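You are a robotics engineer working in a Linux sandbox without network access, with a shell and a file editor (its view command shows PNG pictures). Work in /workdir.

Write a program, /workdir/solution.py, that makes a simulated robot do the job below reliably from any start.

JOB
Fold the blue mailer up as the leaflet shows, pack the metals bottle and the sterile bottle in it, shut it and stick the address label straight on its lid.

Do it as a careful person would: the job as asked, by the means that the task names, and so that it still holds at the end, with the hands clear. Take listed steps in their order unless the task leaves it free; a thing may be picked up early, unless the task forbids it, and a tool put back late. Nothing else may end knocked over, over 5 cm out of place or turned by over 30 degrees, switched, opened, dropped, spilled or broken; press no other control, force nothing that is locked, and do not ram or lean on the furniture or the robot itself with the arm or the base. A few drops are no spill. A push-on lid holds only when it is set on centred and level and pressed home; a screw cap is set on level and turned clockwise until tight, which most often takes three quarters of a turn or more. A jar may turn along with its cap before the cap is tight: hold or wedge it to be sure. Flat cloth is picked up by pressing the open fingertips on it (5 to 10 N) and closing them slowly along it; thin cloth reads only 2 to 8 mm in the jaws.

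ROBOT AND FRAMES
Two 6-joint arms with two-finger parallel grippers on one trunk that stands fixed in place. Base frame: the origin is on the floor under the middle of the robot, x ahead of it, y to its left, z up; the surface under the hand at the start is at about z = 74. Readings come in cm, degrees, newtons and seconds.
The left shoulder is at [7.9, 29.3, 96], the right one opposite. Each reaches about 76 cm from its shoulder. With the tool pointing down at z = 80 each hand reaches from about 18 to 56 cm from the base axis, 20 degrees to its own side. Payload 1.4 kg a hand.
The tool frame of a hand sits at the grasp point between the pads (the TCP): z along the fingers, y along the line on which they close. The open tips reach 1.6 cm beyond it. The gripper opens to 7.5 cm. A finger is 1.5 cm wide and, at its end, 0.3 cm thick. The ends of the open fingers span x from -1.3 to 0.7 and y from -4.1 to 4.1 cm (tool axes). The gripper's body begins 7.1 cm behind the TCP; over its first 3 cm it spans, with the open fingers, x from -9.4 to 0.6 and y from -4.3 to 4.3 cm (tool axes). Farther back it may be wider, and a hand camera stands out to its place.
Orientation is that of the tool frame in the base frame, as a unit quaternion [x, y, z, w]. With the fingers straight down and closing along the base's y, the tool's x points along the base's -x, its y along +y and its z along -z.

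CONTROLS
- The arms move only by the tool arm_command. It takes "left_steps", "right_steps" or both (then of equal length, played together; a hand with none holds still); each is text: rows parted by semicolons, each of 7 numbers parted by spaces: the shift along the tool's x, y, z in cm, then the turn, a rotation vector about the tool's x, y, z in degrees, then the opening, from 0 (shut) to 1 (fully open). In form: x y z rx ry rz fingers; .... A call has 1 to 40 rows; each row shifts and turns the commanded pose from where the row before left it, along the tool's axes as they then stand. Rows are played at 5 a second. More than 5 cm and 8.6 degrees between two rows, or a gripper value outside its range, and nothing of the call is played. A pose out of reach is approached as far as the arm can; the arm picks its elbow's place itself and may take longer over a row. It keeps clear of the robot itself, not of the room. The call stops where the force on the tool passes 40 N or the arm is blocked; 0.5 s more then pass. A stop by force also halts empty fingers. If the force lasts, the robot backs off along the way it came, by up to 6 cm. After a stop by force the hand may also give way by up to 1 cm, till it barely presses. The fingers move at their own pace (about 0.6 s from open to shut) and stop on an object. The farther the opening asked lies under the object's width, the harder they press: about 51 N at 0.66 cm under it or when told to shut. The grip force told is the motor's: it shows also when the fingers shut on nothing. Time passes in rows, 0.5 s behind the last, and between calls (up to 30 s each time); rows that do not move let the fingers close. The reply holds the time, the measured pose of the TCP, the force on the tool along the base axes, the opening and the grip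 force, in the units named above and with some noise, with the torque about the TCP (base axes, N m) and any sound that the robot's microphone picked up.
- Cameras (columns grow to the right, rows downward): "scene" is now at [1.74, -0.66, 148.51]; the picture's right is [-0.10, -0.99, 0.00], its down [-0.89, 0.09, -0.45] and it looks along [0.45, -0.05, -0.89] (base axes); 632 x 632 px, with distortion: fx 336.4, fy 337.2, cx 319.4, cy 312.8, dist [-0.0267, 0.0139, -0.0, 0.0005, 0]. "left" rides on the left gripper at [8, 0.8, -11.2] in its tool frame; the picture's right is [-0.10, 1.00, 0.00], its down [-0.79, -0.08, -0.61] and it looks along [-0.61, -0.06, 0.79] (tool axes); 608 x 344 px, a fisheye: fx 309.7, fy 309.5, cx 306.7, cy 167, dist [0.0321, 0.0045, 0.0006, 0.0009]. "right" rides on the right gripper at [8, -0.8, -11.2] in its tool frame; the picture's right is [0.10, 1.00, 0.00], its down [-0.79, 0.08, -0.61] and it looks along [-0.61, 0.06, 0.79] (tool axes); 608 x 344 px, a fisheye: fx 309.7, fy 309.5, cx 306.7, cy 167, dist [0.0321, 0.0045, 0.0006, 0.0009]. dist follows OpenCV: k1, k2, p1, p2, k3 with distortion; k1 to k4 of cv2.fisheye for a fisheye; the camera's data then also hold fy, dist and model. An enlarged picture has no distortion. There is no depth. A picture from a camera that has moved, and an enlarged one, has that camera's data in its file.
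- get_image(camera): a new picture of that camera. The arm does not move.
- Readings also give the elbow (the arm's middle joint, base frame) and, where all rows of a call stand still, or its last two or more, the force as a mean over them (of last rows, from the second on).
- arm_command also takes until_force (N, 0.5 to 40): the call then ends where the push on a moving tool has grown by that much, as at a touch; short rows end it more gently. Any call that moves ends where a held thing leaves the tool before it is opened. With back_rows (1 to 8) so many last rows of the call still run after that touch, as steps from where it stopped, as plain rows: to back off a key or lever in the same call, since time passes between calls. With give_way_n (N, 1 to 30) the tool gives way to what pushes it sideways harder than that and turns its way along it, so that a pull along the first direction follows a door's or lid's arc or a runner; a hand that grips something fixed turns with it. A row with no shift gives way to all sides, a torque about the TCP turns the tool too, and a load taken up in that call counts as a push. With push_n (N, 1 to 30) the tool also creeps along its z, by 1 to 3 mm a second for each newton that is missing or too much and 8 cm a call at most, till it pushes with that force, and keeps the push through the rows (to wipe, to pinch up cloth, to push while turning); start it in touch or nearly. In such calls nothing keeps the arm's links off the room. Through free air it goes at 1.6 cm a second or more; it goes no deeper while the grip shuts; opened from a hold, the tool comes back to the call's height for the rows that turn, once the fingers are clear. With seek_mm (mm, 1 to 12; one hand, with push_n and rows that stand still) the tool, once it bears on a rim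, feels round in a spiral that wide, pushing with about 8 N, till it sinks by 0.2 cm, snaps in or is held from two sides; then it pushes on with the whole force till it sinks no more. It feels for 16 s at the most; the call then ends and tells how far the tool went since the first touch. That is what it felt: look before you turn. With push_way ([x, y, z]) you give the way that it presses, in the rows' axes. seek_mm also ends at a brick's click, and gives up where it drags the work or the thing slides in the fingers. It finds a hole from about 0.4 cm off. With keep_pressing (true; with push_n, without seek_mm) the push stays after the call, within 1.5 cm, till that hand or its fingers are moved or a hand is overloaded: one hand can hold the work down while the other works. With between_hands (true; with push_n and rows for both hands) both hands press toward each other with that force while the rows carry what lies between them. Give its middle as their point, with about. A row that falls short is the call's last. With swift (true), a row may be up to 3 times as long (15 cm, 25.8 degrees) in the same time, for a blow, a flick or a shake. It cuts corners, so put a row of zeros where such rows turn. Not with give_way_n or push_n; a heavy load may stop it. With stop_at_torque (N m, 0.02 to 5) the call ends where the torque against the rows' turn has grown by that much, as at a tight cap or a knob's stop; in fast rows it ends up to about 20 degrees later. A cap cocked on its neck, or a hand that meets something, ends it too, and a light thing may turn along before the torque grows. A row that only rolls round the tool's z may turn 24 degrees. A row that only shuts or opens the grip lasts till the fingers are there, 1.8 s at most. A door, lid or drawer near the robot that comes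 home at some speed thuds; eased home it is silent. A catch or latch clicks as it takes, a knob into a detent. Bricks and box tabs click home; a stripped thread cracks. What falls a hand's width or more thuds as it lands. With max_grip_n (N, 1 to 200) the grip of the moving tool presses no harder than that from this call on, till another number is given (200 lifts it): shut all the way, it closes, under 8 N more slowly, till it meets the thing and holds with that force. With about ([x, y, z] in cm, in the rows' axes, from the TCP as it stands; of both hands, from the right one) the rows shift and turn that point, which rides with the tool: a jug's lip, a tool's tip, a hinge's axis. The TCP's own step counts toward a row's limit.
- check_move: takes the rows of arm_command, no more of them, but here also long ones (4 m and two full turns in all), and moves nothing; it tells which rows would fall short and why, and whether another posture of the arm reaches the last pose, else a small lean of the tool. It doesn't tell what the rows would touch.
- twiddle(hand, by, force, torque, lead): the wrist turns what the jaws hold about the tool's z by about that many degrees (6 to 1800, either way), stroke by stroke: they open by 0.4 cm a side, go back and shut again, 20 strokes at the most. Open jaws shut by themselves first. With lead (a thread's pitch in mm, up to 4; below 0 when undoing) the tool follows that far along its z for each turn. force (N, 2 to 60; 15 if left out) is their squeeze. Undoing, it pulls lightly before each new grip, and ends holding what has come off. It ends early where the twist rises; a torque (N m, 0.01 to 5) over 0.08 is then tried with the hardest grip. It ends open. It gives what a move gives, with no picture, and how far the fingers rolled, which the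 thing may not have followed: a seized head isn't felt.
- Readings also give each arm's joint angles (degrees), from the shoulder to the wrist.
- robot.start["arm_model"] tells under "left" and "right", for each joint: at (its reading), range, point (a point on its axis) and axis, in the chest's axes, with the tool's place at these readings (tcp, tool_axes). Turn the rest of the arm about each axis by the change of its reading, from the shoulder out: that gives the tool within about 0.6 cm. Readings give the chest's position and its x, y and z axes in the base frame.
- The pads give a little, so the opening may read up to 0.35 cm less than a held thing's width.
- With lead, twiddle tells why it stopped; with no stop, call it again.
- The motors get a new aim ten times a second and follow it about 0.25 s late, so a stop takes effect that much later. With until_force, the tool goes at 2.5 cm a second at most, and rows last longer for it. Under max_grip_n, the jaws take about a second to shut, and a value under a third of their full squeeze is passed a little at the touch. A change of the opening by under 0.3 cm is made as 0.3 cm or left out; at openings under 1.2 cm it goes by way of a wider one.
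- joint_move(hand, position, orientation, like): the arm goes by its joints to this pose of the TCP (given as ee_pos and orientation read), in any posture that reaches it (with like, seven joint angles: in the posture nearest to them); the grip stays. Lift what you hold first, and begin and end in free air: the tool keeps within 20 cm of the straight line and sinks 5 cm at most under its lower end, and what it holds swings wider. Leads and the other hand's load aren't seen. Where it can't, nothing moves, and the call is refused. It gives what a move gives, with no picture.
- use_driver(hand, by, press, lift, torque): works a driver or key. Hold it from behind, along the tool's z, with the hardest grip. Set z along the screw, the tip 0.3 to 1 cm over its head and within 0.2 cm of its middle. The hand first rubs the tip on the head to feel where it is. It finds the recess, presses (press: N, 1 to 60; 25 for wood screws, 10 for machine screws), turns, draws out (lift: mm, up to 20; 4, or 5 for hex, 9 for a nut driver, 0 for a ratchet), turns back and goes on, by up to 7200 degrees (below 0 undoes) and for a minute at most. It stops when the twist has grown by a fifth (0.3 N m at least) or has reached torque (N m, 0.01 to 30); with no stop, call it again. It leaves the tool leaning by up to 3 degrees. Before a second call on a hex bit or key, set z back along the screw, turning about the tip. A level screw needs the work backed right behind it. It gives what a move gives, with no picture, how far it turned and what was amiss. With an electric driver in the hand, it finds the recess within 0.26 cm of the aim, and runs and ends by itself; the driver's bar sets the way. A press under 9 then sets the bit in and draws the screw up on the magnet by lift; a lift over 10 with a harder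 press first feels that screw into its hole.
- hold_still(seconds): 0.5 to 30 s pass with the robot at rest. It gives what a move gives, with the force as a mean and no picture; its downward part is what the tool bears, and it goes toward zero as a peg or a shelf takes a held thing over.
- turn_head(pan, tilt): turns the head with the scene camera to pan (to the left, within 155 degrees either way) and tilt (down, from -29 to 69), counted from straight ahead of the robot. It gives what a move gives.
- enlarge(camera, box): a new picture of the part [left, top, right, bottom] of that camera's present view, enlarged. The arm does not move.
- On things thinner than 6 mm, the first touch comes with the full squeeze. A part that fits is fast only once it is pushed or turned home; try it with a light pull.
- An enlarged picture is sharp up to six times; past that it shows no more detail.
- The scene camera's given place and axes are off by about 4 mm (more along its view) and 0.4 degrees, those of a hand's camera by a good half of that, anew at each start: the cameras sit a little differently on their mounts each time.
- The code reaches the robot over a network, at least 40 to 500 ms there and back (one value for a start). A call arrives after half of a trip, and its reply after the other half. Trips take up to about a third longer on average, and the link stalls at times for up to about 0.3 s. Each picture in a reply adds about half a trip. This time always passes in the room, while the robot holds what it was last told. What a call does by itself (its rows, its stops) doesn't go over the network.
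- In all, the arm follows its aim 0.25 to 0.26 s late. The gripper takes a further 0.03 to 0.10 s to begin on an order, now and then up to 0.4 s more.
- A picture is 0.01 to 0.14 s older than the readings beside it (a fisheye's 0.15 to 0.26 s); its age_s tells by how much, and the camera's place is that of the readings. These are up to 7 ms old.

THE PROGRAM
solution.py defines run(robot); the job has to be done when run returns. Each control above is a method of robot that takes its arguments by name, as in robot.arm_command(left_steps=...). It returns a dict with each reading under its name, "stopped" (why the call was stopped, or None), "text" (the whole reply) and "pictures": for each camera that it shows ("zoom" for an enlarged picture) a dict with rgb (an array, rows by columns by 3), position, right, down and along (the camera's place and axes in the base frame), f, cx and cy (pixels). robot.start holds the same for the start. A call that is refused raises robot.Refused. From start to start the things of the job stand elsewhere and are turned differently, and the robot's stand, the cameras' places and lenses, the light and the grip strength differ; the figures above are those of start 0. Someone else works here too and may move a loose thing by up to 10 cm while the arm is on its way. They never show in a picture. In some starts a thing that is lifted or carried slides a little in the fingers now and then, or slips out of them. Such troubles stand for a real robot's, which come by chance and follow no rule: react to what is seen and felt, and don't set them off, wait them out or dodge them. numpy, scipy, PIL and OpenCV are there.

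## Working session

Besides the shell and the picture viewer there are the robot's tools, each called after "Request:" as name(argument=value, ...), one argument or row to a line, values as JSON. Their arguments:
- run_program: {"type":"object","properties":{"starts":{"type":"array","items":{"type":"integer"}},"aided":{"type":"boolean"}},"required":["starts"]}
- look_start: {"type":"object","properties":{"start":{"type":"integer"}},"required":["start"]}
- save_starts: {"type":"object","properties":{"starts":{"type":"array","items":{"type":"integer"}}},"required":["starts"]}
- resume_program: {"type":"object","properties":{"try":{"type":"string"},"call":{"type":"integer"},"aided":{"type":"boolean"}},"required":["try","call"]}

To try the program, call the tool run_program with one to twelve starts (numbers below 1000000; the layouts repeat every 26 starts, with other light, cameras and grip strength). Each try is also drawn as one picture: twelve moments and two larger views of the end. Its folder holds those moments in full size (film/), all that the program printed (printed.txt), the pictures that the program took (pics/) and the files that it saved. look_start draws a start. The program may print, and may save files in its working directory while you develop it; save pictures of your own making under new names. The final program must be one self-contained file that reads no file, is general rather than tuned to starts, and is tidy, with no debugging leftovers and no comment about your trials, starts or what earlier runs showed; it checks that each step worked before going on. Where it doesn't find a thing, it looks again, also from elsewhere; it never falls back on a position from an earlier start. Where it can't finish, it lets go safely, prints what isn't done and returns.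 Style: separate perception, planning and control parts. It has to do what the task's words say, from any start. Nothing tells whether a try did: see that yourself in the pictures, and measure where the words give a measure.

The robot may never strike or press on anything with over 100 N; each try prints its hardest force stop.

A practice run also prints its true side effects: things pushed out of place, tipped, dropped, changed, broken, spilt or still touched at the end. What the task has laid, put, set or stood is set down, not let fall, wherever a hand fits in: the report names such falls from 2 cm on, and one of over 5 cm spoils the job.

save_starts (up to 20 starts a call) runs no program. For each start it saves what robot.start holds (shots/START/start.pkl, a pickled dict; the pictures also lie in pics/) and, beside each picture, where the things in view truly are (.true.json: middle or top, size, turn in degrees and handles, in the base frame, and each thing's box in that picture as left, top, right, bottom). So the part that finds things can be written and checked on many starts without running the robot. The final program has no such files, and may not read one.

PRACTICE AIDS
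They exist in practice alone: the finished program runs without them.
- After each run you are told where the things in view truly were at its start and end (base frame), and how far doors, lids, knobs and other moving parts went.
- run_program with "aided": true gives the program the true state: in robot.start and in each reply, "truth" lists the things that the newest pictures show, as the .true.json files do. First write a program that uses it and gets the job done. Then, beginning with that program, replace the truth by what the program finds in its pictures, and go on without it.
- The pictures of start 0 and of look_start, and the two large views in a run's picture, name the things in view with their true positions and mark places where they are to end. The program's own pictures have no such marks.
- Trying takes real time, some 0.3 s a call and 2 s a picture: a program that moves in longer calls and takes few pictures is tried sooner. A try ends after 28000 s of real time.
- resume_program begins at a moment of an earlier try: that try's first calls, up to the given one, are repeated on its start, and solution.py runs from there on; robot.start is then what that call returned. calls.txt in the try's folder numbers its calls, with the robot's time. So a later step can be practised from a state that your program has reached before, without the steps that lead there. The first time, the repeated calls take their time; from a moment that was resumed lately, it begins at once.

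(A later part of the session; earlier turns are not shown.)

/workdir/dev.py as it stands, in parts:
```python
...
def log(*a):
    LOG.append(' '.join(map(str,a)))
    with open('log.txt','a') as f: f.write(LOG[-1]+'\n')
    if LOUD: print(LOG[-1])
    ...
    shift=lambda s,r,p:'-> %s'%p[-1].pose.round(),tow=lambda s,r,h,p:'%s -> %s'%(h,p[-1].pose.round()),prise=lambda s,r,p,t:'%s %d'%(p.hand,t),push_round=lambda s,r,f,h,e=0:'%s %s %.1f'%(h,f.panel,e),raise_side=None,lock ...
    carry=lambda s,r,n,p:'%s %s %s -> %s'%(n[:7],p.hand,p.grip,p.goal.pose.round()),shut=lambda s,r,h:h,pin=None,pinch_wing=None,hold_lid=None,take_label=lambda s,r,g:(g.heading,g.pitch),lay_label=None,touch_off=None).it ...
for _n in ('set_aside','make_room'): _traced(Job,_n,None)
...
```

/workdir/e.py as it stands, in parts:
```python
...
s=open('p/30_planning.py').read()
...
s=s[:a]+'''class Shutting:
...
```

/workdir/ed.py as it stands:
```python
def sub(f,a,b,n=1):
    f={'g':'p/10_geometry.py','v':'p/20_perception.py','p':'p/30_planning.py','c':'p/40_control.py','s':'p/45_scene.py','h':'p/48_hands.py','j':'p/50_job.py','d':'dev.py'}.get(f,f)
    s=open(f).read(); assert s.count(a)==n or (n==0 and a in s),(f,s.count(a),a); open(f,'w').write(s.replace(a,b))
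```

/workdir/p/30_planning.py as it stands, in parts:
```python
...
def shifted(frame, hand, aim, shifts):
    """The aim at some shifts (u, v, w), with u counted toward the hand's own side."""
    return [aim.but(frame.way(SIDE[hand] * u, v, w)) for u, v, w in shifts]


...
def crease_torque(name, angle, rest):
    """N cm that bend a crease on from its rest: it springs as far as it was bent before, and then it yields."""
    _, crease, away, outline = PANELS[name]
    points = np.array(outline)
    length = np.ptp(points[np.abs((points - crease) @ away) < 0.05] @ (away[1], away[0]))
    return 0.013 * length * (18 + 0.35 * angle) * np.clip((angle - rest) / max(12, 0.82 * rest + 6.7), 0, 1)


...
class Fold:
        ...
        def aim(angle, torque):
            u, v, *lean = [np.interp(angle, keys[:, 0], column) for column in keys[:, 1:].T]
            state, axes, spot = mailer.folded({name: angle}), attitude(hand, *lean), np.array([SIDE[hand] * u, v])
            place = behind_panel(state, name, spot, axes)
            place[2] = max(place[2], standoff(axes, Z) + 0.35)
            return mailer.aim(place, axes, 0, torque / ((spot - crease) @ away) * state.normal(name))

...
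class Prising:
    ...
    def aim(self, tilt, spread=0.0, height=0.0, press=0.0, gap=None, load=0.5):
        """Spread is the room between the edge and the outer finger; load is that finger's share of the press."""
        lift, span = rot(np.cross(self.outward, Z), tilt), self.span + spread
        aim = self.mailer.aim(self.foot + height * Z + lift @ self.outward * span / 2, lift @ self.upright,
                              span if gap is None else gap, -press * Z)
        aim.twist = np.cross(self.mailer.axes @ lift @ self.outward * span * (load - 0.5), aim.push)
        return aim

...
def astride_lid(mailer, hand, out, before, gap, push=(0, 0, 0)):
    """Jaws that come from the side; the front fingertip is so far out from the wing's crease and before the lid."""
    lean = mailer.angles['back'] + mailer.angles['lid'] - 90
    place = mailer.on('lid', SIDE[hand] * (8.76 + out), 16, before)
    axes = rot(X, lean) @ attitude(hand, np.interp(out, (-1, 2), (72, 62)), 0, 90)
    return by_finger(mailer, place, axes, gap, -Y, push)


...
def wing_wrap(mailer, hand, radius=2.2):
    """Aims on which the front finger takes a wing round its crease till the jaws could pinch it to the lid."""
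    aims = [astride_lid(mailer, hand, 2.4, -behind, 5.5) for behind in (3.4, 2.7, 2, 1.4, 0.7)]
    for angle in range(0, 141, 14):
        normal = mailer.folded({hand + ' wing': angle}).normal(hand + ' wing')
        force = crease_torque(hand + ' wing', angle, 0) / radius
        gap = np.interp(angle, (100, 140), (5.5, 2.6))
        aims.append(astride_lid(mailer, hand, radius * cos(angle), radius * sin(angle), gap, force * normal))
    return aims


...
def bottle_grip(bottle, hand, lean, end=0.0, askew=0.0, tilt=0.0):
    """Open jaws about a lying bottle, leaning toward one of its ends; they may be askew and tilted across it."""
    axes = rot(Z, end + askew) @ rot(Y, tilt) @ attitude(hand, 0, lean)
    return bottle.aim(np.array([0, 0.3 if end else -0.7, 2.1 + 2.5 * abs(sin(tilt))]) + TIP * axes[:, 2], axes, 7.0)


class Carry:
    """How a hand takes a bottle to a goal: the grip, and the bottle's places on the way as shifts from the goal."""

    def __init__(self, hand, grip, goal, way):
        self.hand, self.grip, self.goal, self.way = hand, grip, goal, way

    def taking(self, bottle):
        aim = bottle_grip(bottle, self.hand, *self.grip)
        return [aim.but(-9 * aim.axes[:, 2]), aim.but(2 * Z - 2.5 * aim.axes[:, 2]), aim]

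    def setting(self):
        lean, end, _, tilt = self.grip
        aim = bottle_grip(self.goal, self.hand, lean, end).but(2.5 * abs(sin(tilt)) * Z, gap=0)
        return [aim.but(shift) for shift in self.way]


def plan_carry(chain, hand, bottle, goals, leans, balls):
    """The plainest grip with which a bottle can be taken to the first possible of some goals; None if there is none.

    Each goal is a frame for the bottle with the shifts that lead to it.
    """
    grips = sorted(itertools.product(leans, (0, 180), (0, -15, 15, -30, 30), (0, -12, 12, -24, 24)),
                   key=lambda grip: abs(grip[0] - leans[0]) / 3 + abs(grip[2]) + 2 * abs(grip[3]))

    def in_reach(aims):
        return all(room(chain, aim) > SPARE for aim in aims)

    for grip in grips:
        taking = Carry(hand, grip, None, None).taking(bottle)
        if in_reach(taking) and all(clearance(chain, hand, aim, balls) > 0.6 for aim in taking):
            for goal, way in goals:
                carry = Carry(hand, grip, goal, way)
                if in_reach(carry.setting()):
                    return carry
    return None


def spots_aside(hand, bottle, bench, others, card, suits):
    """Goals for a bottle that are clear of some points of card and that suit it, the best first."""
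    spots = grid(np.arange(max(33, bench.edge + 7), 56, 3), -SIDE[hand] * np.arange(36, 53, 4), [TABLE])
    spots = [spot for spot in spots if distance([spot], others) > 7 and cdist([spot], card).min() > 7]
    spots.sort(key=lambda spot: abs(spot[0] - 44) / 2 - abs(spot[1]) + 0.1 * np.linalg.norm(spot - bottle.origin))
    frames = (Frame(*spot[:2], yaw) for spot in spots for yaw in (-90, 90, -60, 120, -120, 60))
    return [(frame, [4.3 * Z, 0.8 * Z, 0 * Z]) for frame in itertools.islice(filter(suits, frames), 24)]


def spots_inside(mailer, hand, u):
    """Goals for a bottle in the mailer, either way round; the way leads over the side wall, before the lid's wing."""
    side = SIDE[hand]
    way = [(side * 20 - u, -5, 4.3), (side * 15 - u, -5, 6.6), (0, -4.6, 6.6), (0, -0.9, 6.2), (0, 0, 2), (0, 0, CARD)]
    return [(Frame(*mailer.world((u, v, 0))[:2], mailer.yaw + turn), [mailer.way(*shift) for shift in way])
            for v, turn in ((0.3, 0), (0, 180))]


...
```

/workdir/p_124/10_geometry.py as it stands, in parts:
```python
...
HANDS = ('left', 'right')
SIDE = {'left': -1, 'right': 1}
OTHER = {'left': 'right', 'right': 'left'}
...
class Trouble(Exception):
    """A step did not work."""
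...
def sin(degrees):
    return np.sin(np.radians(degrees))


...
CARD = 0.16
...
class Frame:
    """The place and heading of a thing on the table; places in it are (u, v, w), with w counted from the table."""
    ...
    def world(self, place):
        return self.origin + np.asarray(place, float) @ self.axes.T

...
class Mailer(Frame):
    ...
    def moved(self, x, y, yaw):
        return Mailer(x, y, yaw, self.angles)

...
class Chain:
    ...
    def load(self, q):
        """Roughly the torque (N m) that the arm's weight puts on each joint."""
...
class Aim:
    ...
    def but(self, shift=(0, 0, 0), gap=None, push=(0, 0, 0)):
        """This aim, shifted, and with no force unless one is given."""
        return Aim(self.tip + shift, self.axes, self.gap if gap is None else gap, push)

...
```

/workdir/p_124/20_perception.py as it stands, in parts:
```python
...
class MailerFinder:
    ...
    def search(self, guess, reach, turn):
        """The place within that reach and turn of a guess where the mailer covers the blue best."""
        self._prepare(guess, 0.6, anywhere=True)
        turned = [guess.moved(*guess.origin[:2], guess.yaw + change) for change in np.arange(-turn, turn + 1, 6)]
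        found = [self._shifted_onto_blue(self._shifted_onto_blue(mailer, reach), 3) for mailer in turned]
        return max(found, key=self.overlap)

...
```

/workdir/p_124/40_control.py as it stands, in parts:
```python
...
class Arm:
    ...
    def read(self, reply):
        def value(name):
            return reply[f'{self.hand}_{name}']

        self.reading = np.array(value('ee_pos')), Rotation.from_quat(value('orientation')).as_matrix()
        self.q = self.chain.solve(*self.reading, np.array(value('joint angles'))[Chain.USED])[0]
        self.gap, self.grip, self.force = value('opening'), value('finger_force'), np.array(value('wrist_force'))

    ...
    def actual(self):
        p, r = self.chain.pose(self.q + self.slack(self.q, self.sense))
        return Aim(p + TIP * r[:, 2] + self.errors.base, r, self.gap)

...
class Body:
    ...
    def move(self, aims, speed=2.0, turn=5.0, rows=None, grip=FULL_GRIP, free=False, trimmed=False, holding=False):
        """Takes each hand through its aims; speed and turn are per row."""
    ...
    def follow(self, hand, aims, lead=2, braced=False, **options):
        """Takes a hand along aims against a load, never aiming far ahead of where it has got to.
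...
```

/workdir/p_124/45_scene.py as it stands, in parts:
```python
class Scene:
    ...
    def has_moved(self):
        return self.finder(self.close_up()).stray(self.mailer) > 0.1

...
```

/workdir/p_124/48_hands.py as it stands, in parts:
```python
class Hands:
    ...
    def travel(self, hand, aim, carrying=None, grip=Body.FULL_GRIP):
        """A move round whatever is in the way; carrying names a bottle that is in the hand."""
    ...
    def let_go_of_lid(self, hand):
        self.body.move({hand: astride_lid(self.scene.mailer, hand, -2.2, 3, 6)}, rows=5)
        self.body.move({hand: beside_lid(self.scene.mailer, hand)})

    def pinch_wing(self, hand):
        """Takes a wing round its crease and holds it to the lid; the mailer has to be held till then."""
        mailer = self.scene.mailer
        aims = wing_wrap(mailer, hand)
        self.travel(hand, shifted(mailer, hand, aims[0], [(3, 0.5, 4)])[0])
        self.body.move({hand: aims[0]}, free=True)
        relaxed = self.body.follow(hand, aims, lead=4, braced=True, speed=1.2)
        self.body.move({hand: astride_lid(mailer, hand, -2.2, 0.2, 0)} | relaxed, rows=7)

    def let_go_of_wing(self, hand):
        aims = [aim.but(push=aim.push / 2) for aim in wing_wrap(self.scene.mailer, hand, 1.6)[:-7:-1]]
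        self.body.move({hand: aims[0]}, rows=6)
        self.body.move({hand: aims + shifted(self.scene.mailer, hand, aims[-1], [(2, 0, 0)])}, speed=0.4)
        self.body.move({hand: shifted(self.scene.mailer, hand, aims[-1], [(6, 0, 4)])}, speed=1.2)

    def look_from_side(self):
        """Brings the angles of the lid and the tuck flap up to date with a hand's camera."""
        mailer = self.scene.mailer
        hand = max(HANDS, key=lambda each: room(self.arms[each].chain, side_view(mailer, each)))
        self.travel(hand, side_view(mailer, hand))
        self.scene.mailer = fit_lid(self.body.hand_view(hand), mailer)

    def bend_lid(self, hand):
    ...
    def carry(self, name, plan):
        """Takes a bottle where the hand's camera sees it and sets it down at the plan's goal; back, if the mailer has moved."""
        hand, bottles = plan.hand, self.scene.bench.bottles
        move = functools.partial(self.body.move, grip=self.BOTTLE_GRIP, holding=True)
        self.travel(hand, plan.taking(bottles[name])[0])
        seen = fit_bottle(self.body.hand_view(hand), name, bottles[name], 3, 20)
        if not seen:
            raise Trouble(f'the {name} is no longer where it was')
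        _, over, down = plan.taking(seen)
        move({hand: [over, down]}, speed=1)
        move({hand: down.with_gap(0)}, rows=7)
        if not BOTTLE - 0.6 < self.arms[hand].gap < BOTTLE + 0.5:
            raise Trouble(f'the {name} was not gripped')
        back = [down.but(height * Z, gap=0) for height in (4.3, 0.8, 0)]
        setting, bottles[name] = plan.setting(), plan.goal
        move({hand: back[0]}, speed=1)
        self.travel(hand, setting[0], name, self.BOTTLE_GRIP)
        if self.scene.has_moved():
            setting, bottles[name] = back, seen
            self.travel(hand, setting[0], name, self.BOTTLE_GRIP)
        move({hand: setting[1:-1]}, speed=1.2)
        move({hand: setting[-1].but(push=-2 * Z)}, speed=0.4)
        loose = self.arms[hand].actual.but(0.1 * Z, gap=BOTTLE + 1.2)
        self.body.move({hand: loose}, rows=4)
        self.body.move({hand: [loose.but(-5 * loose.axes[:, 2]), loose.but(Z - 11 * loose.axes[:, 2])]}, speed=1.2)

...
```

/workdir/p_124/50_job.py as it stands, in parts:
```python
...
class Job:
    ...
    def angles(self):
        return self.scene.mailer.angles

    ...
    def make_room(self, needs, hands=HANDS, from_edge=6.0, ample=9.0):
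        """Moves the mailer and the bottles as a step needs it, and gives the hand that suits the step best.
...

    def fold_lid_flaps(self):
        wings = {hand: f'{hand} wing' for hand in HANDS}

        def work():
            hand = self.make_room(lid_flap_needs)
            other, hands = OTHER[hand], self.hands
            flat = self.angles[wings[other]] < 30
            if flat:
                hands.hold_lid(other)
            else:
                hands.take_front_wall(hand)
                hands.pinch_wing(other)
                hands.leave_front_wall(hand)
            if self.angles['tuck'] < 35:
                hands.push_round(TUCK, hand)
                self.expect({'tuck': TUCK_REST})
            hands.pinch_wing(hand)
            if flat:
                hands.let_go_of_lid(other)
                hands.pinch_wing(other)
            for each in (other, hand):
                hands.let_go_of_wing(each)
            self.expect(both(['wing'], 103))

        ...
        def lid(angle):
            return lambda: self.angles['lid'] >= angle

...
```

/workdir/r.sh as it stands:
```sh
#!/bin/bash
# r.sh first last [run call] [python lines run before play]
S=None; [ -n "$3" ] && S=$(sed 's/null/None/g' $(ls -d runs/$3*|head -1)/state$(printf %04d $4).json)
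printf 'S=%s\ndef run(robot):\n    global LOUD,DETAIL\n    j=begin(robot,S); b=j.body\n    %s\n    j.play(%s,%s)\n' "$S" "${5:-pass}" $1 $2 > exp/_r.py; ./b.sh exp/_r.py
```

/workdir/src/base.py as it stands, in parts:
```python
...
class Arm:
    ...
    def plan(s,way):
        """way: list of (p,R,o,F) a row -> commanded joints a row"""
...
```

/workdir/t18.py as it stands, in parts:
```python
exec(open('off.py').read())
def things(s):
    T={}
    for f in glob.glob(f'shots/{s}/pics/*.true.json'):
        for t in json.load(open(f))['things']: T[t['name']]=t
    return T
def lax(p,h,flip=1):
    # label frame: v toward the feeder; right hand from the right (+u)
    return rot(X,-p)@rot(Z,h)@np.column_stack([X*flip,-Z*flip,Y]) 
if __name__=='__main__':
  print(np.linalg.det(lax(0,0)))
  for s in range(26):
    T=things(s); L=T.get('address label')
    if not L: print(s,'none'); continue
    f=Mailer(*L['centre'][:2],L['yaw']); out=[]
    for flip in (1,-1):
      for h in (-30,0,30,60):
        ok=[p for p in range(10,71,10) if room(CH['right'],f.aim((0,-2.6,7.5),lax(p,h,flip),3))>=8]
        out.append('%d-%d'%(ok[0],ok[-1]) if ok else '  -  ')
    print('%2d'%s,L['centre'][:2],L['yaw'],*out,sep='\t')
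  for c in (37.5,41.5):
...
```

```bash
cd /workdir && python3 - <<'EOF'
import re,glob,collections
C=collections.Counter()
for f in glob.glob('runs/1[12]*/log.txt'):
    for l in open(f):
        for h in 'LR':
            m=re.search(h+r'\[ *(-?[\d.]+) +(-?[\d.]+) +(-?[\d.]+) *\] *([\d.]+)/ *(\d+) +< *7\d',l)
            w=re.search(h+r'W=(-?\d+)',l)
            if m and float(m[4])<1 and 9<float(m[3])<12:
                C[('double' if w and int(w[1])>150 else 'single/none' if w else '?',m[4],int(m[5])//10*10)]+=1
for k in sorted(C): print(k,C[k])
EOF
python3 -c "
import pickle;s=pickle.load(open('shots/20/start.pkl','rb'));print(s['left_opening'],s['text'][:600])"
```

```text
('?', '0.0', 40) 14
('?', '0.1', 50) 16
('?', '0.1', 60) 19
('?', '0.2', 10) 3
('?', '0.3', 10) 1
('double', '0.3', 40) 10
('double', '0.3', 50) 19
('double', '0.3', 60) 44
('double', '0.4', 10) 1
('double', '0.4', 30) 22
('double', '0.4', 40) 5
('double', '0.4', 50) 75
('double', '0.4', 60) 18
('double', '0.5', 0) 16
('double', '0.5', 10) 1
('double', '0.5', 40) 2
('double', '0.5', 50) 3
('double', '0.6', 20) 1
('double', '0.6', 30) 1
('single/none', '0.0', 30) 17
('single/none', '0.0', 40) 20
('single/none', '0.1', 10) 14
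('single/none', '0.1', 30) 1
('single/none', '0.1', 50) 170
('single/none', '0.1', 60) 49
('single/none', '0.2', 0) 11
('single/none', '0.2', 10) 21
('single/none', '0.2', 20) 11
('single/none', '0.3', 10) 1
7.5 time: 0.0
left_ee_pos: [32.65, 22.11, 99.03]
left_orientation: [0.006, 1.0, -0.006, 0.001]
left_wrist_force: [0.7, 0.6, -0.6]
left_wrist_torque: [0.04, -0.01, -0.02]
left_opening: 7.5
left_finger_force: 0.0
left_joint angles: [14.0, 10.3, 0.0, 91.0, 78.5, 89.3, 13.3]
left_elbow: [12.5, 28.4, 121.99]
right_ee_pos: [25.9, -7.94, 99.41]
right_orientation: [-0.007, 1.0, 0.007, -0.003]
right_wrist_force: [-0.2, -0.9, -0.4]
right_wrist_torque: [0.03, 0.01, 0.03]
right_opening: 7.5
right_finger_force: 0.0
right_joint angles: [41.9, 12.1, 0.0, 88.0, 79.6, 89.2, 41.2]
right_elbow: [11.59, -25.0, 121.8]
```

```bash
cd /workdir && cat > e.py <<'EOF'
exec(open('ed.py').read())
sub('h','''        """Takes a wing round its crease and holds it to the lid; the mailer has to be held till then."""
        mailer = self.scene.mailer
        aims = wing_wrap(mailer, hand)
        self.travel(hand, shifted(mailer, hand, aims[0], [(3, 0.5, 4)])[0])
        self.body.move({hand: aims[0]}, free=True)
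        relaxed = self.body.follow(hand, aims, lead=4, braced=True, speed=1.2)
        self.body.move({hand: astride_lid(mailer, hand, -2.2, 0.2, 0)} | relaxed, rows=7)
''','''        """Takes a wing round its crease and holds it to the lid; the mailer has to be held till then.

        If the jaws shut on the lid alone, the finger went too wide round the wing; if on nothing, it stayed behind the lid.
        """
        arm, mailer = self.arms[hand], self.scene.mailer
        for _ in range(3):
            aims = wing_wrap(mailer, hand)
            self.travel(hand, shifted(mailer, hand, aims[0], [(3, 0.5, 4)])[0])
            self.body.move({hand: aims[0]}, free=True)
            relaxed = self.body.follow(hand, aims, lead=4, braced=True, speed=1.2)
            self.body.move({hand: astride_lid(mailer, hand, -2.2, 0.2, 0)} | relaxed, rows=7)
            if arm.gap > 1.6 * CARD:
                return
            too_wide = arm.gap > 0.3 * CARD
            if too_wide:
                self.let_go_of_lid(hand)
            else:
                self.body.move({hand: shifted(mailer, hand, arm.aim, [(0, 1.5, 0), (7, 2, 2)])})
            mailer = mailer.moved(*mailer.world((0.7 if too_wide else -0.7) * Y)[:2], mailer.yaw)
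        raise Trouble('the wing slips off the finger')
''')
sub('p','''        force = crease_torque(hand + ' wing', angle, 0) / radius
''','''        force = crease_torque(hand + ' wing', angle, 0) / np.interp(angle, (30, 80), (radius, 1.3 * radius))
''')
sub('j','''            hand = self.make_room(lid_flap_needs)
''','''            more_bent = [hand for hand in HANDS if self.angles[wings[hand]] > self.angles[wings[OTHER[hand]]] - 8]
            hand = self.make_room(lid_flap_needs, more_bent)
''')
sub('j','''    def fold_lid_flaps(self):
''','''    def fold_lid_flaps(self):
        """One hand holds the lid while the other folds; the jaws get the firmer hold over the flatter wing."""
''')
# packing
sub('p','''    """How a hand takes a bottle to a goal: the grip, and the bottle's places on the way as shifts from the goal."""''',
'''    """How a hand takes a bottle to a goal: the grip, and the way as shifts from the goal, each with the hand's least lean."""''')
sub('p','''        aim = bottle_grip(self.goal, self.hand, lean, end).but(2.5 * abs(sin(tilt)) * Z, gap=0)
        return [aim.but(shift) for shift in self.way]''','''        return [bottle_grip(self.goal, self.hand, max(lean, least), end).but(shift + 2.5 * abs(sin(tilt)) * Z, gap=0)
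                for shift, least in self.way]''')
sub('p','''    Each goal is a frame for the bottle with the shifts that lead to it.''','''    Each goal is a frame for the bottle with the way that leads to it.''')
sub('p','''[(frame, [4.3 * Z, 0.8 * Z, 0 * Z]) for frame''','''[(frame, [(height * Z, 0) for height in LOWERING]) for frame''')
sub('p','''def spots_aside(''','''LOWERING = (4.3, 0.8, 0)


def spots_aside(''')
sub('p','''    """Goals for a bottle in the mailer, either way round; the way leads over the side wall, before the lid's wing."""
    side = SIDE[hand]
    way = [(side * 20 - u, -5, 4.3), (side * 15 - u, -5, 6.6), (0, -4.6, 6.6), (0, -0.9, 6.2), (0, 0, 2), (0, 0, CARD)]
    return [(Frame(*mailer.world((u, v, 0))[:2], mailer.yaw + turn), [mailer.way(*shift) for shift in way])
            for v, turn in ((0.3, 0), (0, 180))]''','''    """Goals for a bottle in the mailer, either way round.

    The way leads over the side wall, before the lid's wing; the hand leans back to pass the tuck flap.
    """
    side = SIDE[hand]
    way = [(side * 20 - u, -5, 4.3, 0), (side * 15 - u, -5, 6.6, 0), (0, -4.6, 6.8, 0),
           (0, -0.4, 6.8, 49), (0, 0, 3, 49), (0, 0, CARD, 0)]
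    return [(Frame(*mailer.world((u, 0.3, 0))[:2], mailer.yaw + turn), [(mailer.way(*shift), lean) for *shift, lean in way])
            for turn in (0, 180)]''')
sub('h','''        """Takes a bottle where the hand's camera sees it and sets it down at the plan's goal; back, if the mailer has moved."""
''','''        """Takes a bottle where the hand's camera sees it and sets it down at the plan's goal.

        It is put back if the mailer has been moved meanwhile, or if it lands on something.
        """
''')
sub('h','''        back = [down.but(height * Z, gap=0) for height in (4.3, 0.8, 0)]
        setting, bottles[name] = plan.setting(), plan.goal
        move({hand: back[0]}, speed=1)
        self.travel(hand, setting[0], name, self.BOTTLE_GRIP)
        if self.scene.has_moved():
            setting, bottles[name] = back, seen
            self.travel(hand, setting[0], name, self.BOTTLE_GRIP)
        move({hand: setting[1:-1]}, speed=1.2)
        move({hand: setting[-1].but(push=-2 * Z)}, speed=0.4)
''','''        back = [down.but(height * Z, gap=0) for height in LOWERING]
        move({hand: back[0]}, speed=1)
        for way, bottles[name] in ((plan.setting(), plan.goal), (back, seen)):
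            self.travel(hand, way[0], name, self.BOTTLE_GRIP)
            if way is not back and self.scene.has_moved():
                continue
            move({hand: way[1:-1]}, speed=1.2)
            move({hand: way[-1].but(push=-2 * Z)}, speed=0.4)
            if way is back or self.arms[hand].actual.tip[2] < way[-1].tip[2] + 1.4:
                break
            move({hand: way[-2::-1]}, speed=1.2)
''')
sub('d',"pinch_wing=None","pinch_wing=lambda s,r,h:'%s %.2f/%.0f'%(h,s.arms[h].gap,s.arms[h].grip)")
sub('d',"hold_lid=None","hold_lid=lambda s,r,h:'%s %.2f/%.0f'%(h,s.arms[h].gap,s.arms[h].grip),let_go_of_lid=lambda s,r,h:h")
EOF
python3 e.py; cat t25.py; cat full.sh
```

```text
exec(open('t18.py').read().split('def lax')[0])
import sys
BOX={'back':89,'front':88,'tuck':50,'left wing':95,'right wing':95}|both(['outer','front ear','back ear'],90)|both(['top'],92)|both(['inner'],87)
class FB:
    arms={h:type('A',(),dict(chain=CH[h])) for h in HANDS}
for s in map(int,sys.argv[1:]):
    T=things(s); S=pickle.load(open(f'shots/{s}/start.pkl','rb')); v=View(S['pictures']['scene']); t0=time.time()
    j=Job(FB()); B=j.bench; B.edge=table_edge(v); B.leaflet=find_leaflet(v)[0]; fr=lambda k:Frame(*T[k]['centre'][:2],T[k]['yaw'])
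    B.feeder=fr('address label'); B.bottles={k:fr(k) for k in BOTTLES}; j.scene.mailer=mtrue(s); out=[]
    def slide(st,path,f): n=min(map(len,st.values())); j.scene.mailer=path[n-1]; out.append('slide%d/%d%s'%(n,len(path),j.mailer.pose.round().astype(int)))
    def carry(n,p): B.bottles[n]=p.goal; out.append('%s%s>%s'%(n[:3],p.grip,p.goal.pose.round().astype(int)))
    j.hands.slide=slide; j.hands.tow=lambda h,p:slide({h:p},p,0); j.hands.carry=carry; j.hands.withdraw=lambda:out.append('TROUBLE'); j.look=lambda *a:None; j.find=lambda *a:None; j.scene.look=lambda *a:None
    try:
        j.lay_out(); out.append('| sight%s'%[len(list(sighting_aims(CH[h],h,j.mailer,B.balls()))) for h in HANDS])
        j.expect(BOX); j.pack()
    except Trouble as e: out.append(str(e))
    print(s,'e%.0f'%B.edge,*out,'%.0fs'%(time.time()-t0))
#!/bin/bash
./r.sh 0 9 "" "" "DETAIL=('raise_side','lock_side','push_round','pinch_wing','hold_lid','let_go_of_wing','let_go_of_lid','shut','carry','take_label','lay_label','rub_label','prise','slide','tow','pin','unpin','withdraw','travel','shift','bend_lid'); j.on=('',); b.joints=True"
```

```bash
cd /workdir && (python3 t25.py 0 1 3 4 5 7 8 9 10 12 13 14 > a.txt & python3 t25.py 15 16 17 18 19 20 21 22 23 24 25 6 11 > b.txt; wait); cat a.txt b.txt | sed 's/  */ /g; s/.*| //' | cut -c1-200
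```

```text
sight[9, 9] slide3/3[ 44 0 266] met(34, 180, 15, 0)>[ 44 -3 446] ste(40, 0, 0, 0)>[ 45 3 266] 6s
sight[9, 9] slide4/4[ 45 0 -93] met(40, 0, -15, 0)>[ 45 -3 -93] ste(40, 180, 30, 0)>[45 3 87] 4s
sight[9, 9] slide5/5[ 45 0 -85] ste(40, 180, 0, 0)>[46 -3 95] met(40, 0, 0, 0)>[ 45 3 -85] 9s
sight[9, 9] slide4/4[ 44 0 -86] met(40, 0, 0, 0)>[ 45 -3 -86] ste(40, 0, 0, 0)>[ 44 3 -86] 5s
sight[9, 9] slide5/5[ 45 0 -85] met(34, 180, 0, 0)>[46 -3 95] ste(15, 180, 0, 0)>[45 52 90] ste(40, 180, 0, 0)>[45 3 95] 9s
sight[9, 9] slide4/4[ 44 8 -94] ste(40, 0, 0, 0)>[ 44 5 -94] met(40, 0, 0, 0)>[ 45 11 -94] 5s
sight[9, 9] ste(15, 0, 0, 12)>[ 43 52 -90] slide3/3[ 44 0 -87] met(40, 0, 0, 0)>[ 44 -3 -87] ste(40, 0, 0, 0)>[ 44 3 -87] 4s
sight[9, 9] ste(40, 0, 0, 0)>[ 43 -3 265] met(40, 0, 0, 0)>[ 44 3 265] 7s
sight[9, 9] met(40, 180, 0, 0)>[42 -1 85] ste(40, 0, 0, 0)>[ 43 5 -95] 5s
sight[8, 9] slide6/6[ 43 2 -85] met(40, 0, 0, 0)>[ 44 -1 -85] ste(40, 180, 0, 0)>[43 5 95] 8s
sight[9, 9] slide4/4[ 44 4 -94] met(34, 0, 0, 0)>[ 44 1 -94] ste(15, 180, 0, 0)>[45 52 90] ste(40, 180, 0, 0)>[44 7 86] 5s
sight[9, 9] slide4/4[ 44 4 -95] met(34, 0, 0, 0)>[ 44 1 -95] ste(15, 0, 0, 0)>[ 45 52 -90] ste(40, 0, 0, 0)>[ 45 7 -95] 6s
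sight[9, 9] slide5/5[ 44 10 -95] ste(34, 180, -15, 0)>[44 7 85] met(40, 180, -30, 0)>[45 13 85] 6s
sight[9, 9] slide5/5[ 45 0 -84] ste(40, 180, 0, 0)>[46 -3 96] met(40, 0, 0, 0)>[ 45 3 -84] 6s
sight[9, 9] met(15, 0, 0, 0)>[ 45 52 -90] slide6/6[ 44 -2 -86] ste(0, 0, 30, 24)>[ 33 52 -60] ste(40, 0, 30, 0)>[ 44 -5 -86] met(40, 0, 0, 0)>[ 44 1 -86] 6s
sight[9, 9] slide4/4[ 44 6 265] met(40, 0, -15, 0)>[ 44 3 265] ste(40, 0, 0, 0)>[ 45 9 265] 6s
sight[9, 9] slide5/5[ 43 0 -90] ste(40, 0, 0, 0)>[ 43 -3 -90] met(40, 0, 0, 0)>[ 43 3 -90] 4s
sight[9, 9] slide5/5[ 44 6 -92] ste(40, 0, 0, 0)>[ 44 3 -92] met(40, 180, 15, 0)>[44 9 88] 4s
sight[9, 9] slide6/6[ 44 0 -95] met(40, 180, 0, 0)>[44 -3 85] ste(40, 0, 0, 0)>[ 45 3 -95] 5s
sight[9, 9] slide5/5[ 45 0 -85] met(40, 180, 0, 0)>[46 -3 95] ste(40, 180, 0, 0)>[45 3 95] 7s
sight[9, 9] met(40, 0, -15, 0)>[ 43 1 265] ste(40, 180, 0, 0)>[ 44 7 445] 6s
sight[9, 9] slide2/2[ 48 6 -95] met(40, 180, 0, 0)>[48 3 85] ste(40, 0, 0, 0)>[ 49 9 -95] 4s
sight[9, 9] slide5/5[ 45 0 -85] ste(40, 180, 0, 0)>[46 -3 95] met(40, 0, 0, 0)>[ 45 3 -85] 7s
sight[9, 9] ste(34, 0, 0, 0)>[ 43 1 -87] met(40, 0, 0, 0)>[ 43 7 -87] 3s
sight[9, 9] met(40, 180, 0, 0)>[42 1 85] ste(40, 180, -15, 0)>[43 7 85] 5s
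```

```bash
cd /workdir && ./full.sh; cp -r p p_127
```

```text
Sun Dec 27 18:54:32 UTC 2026
```

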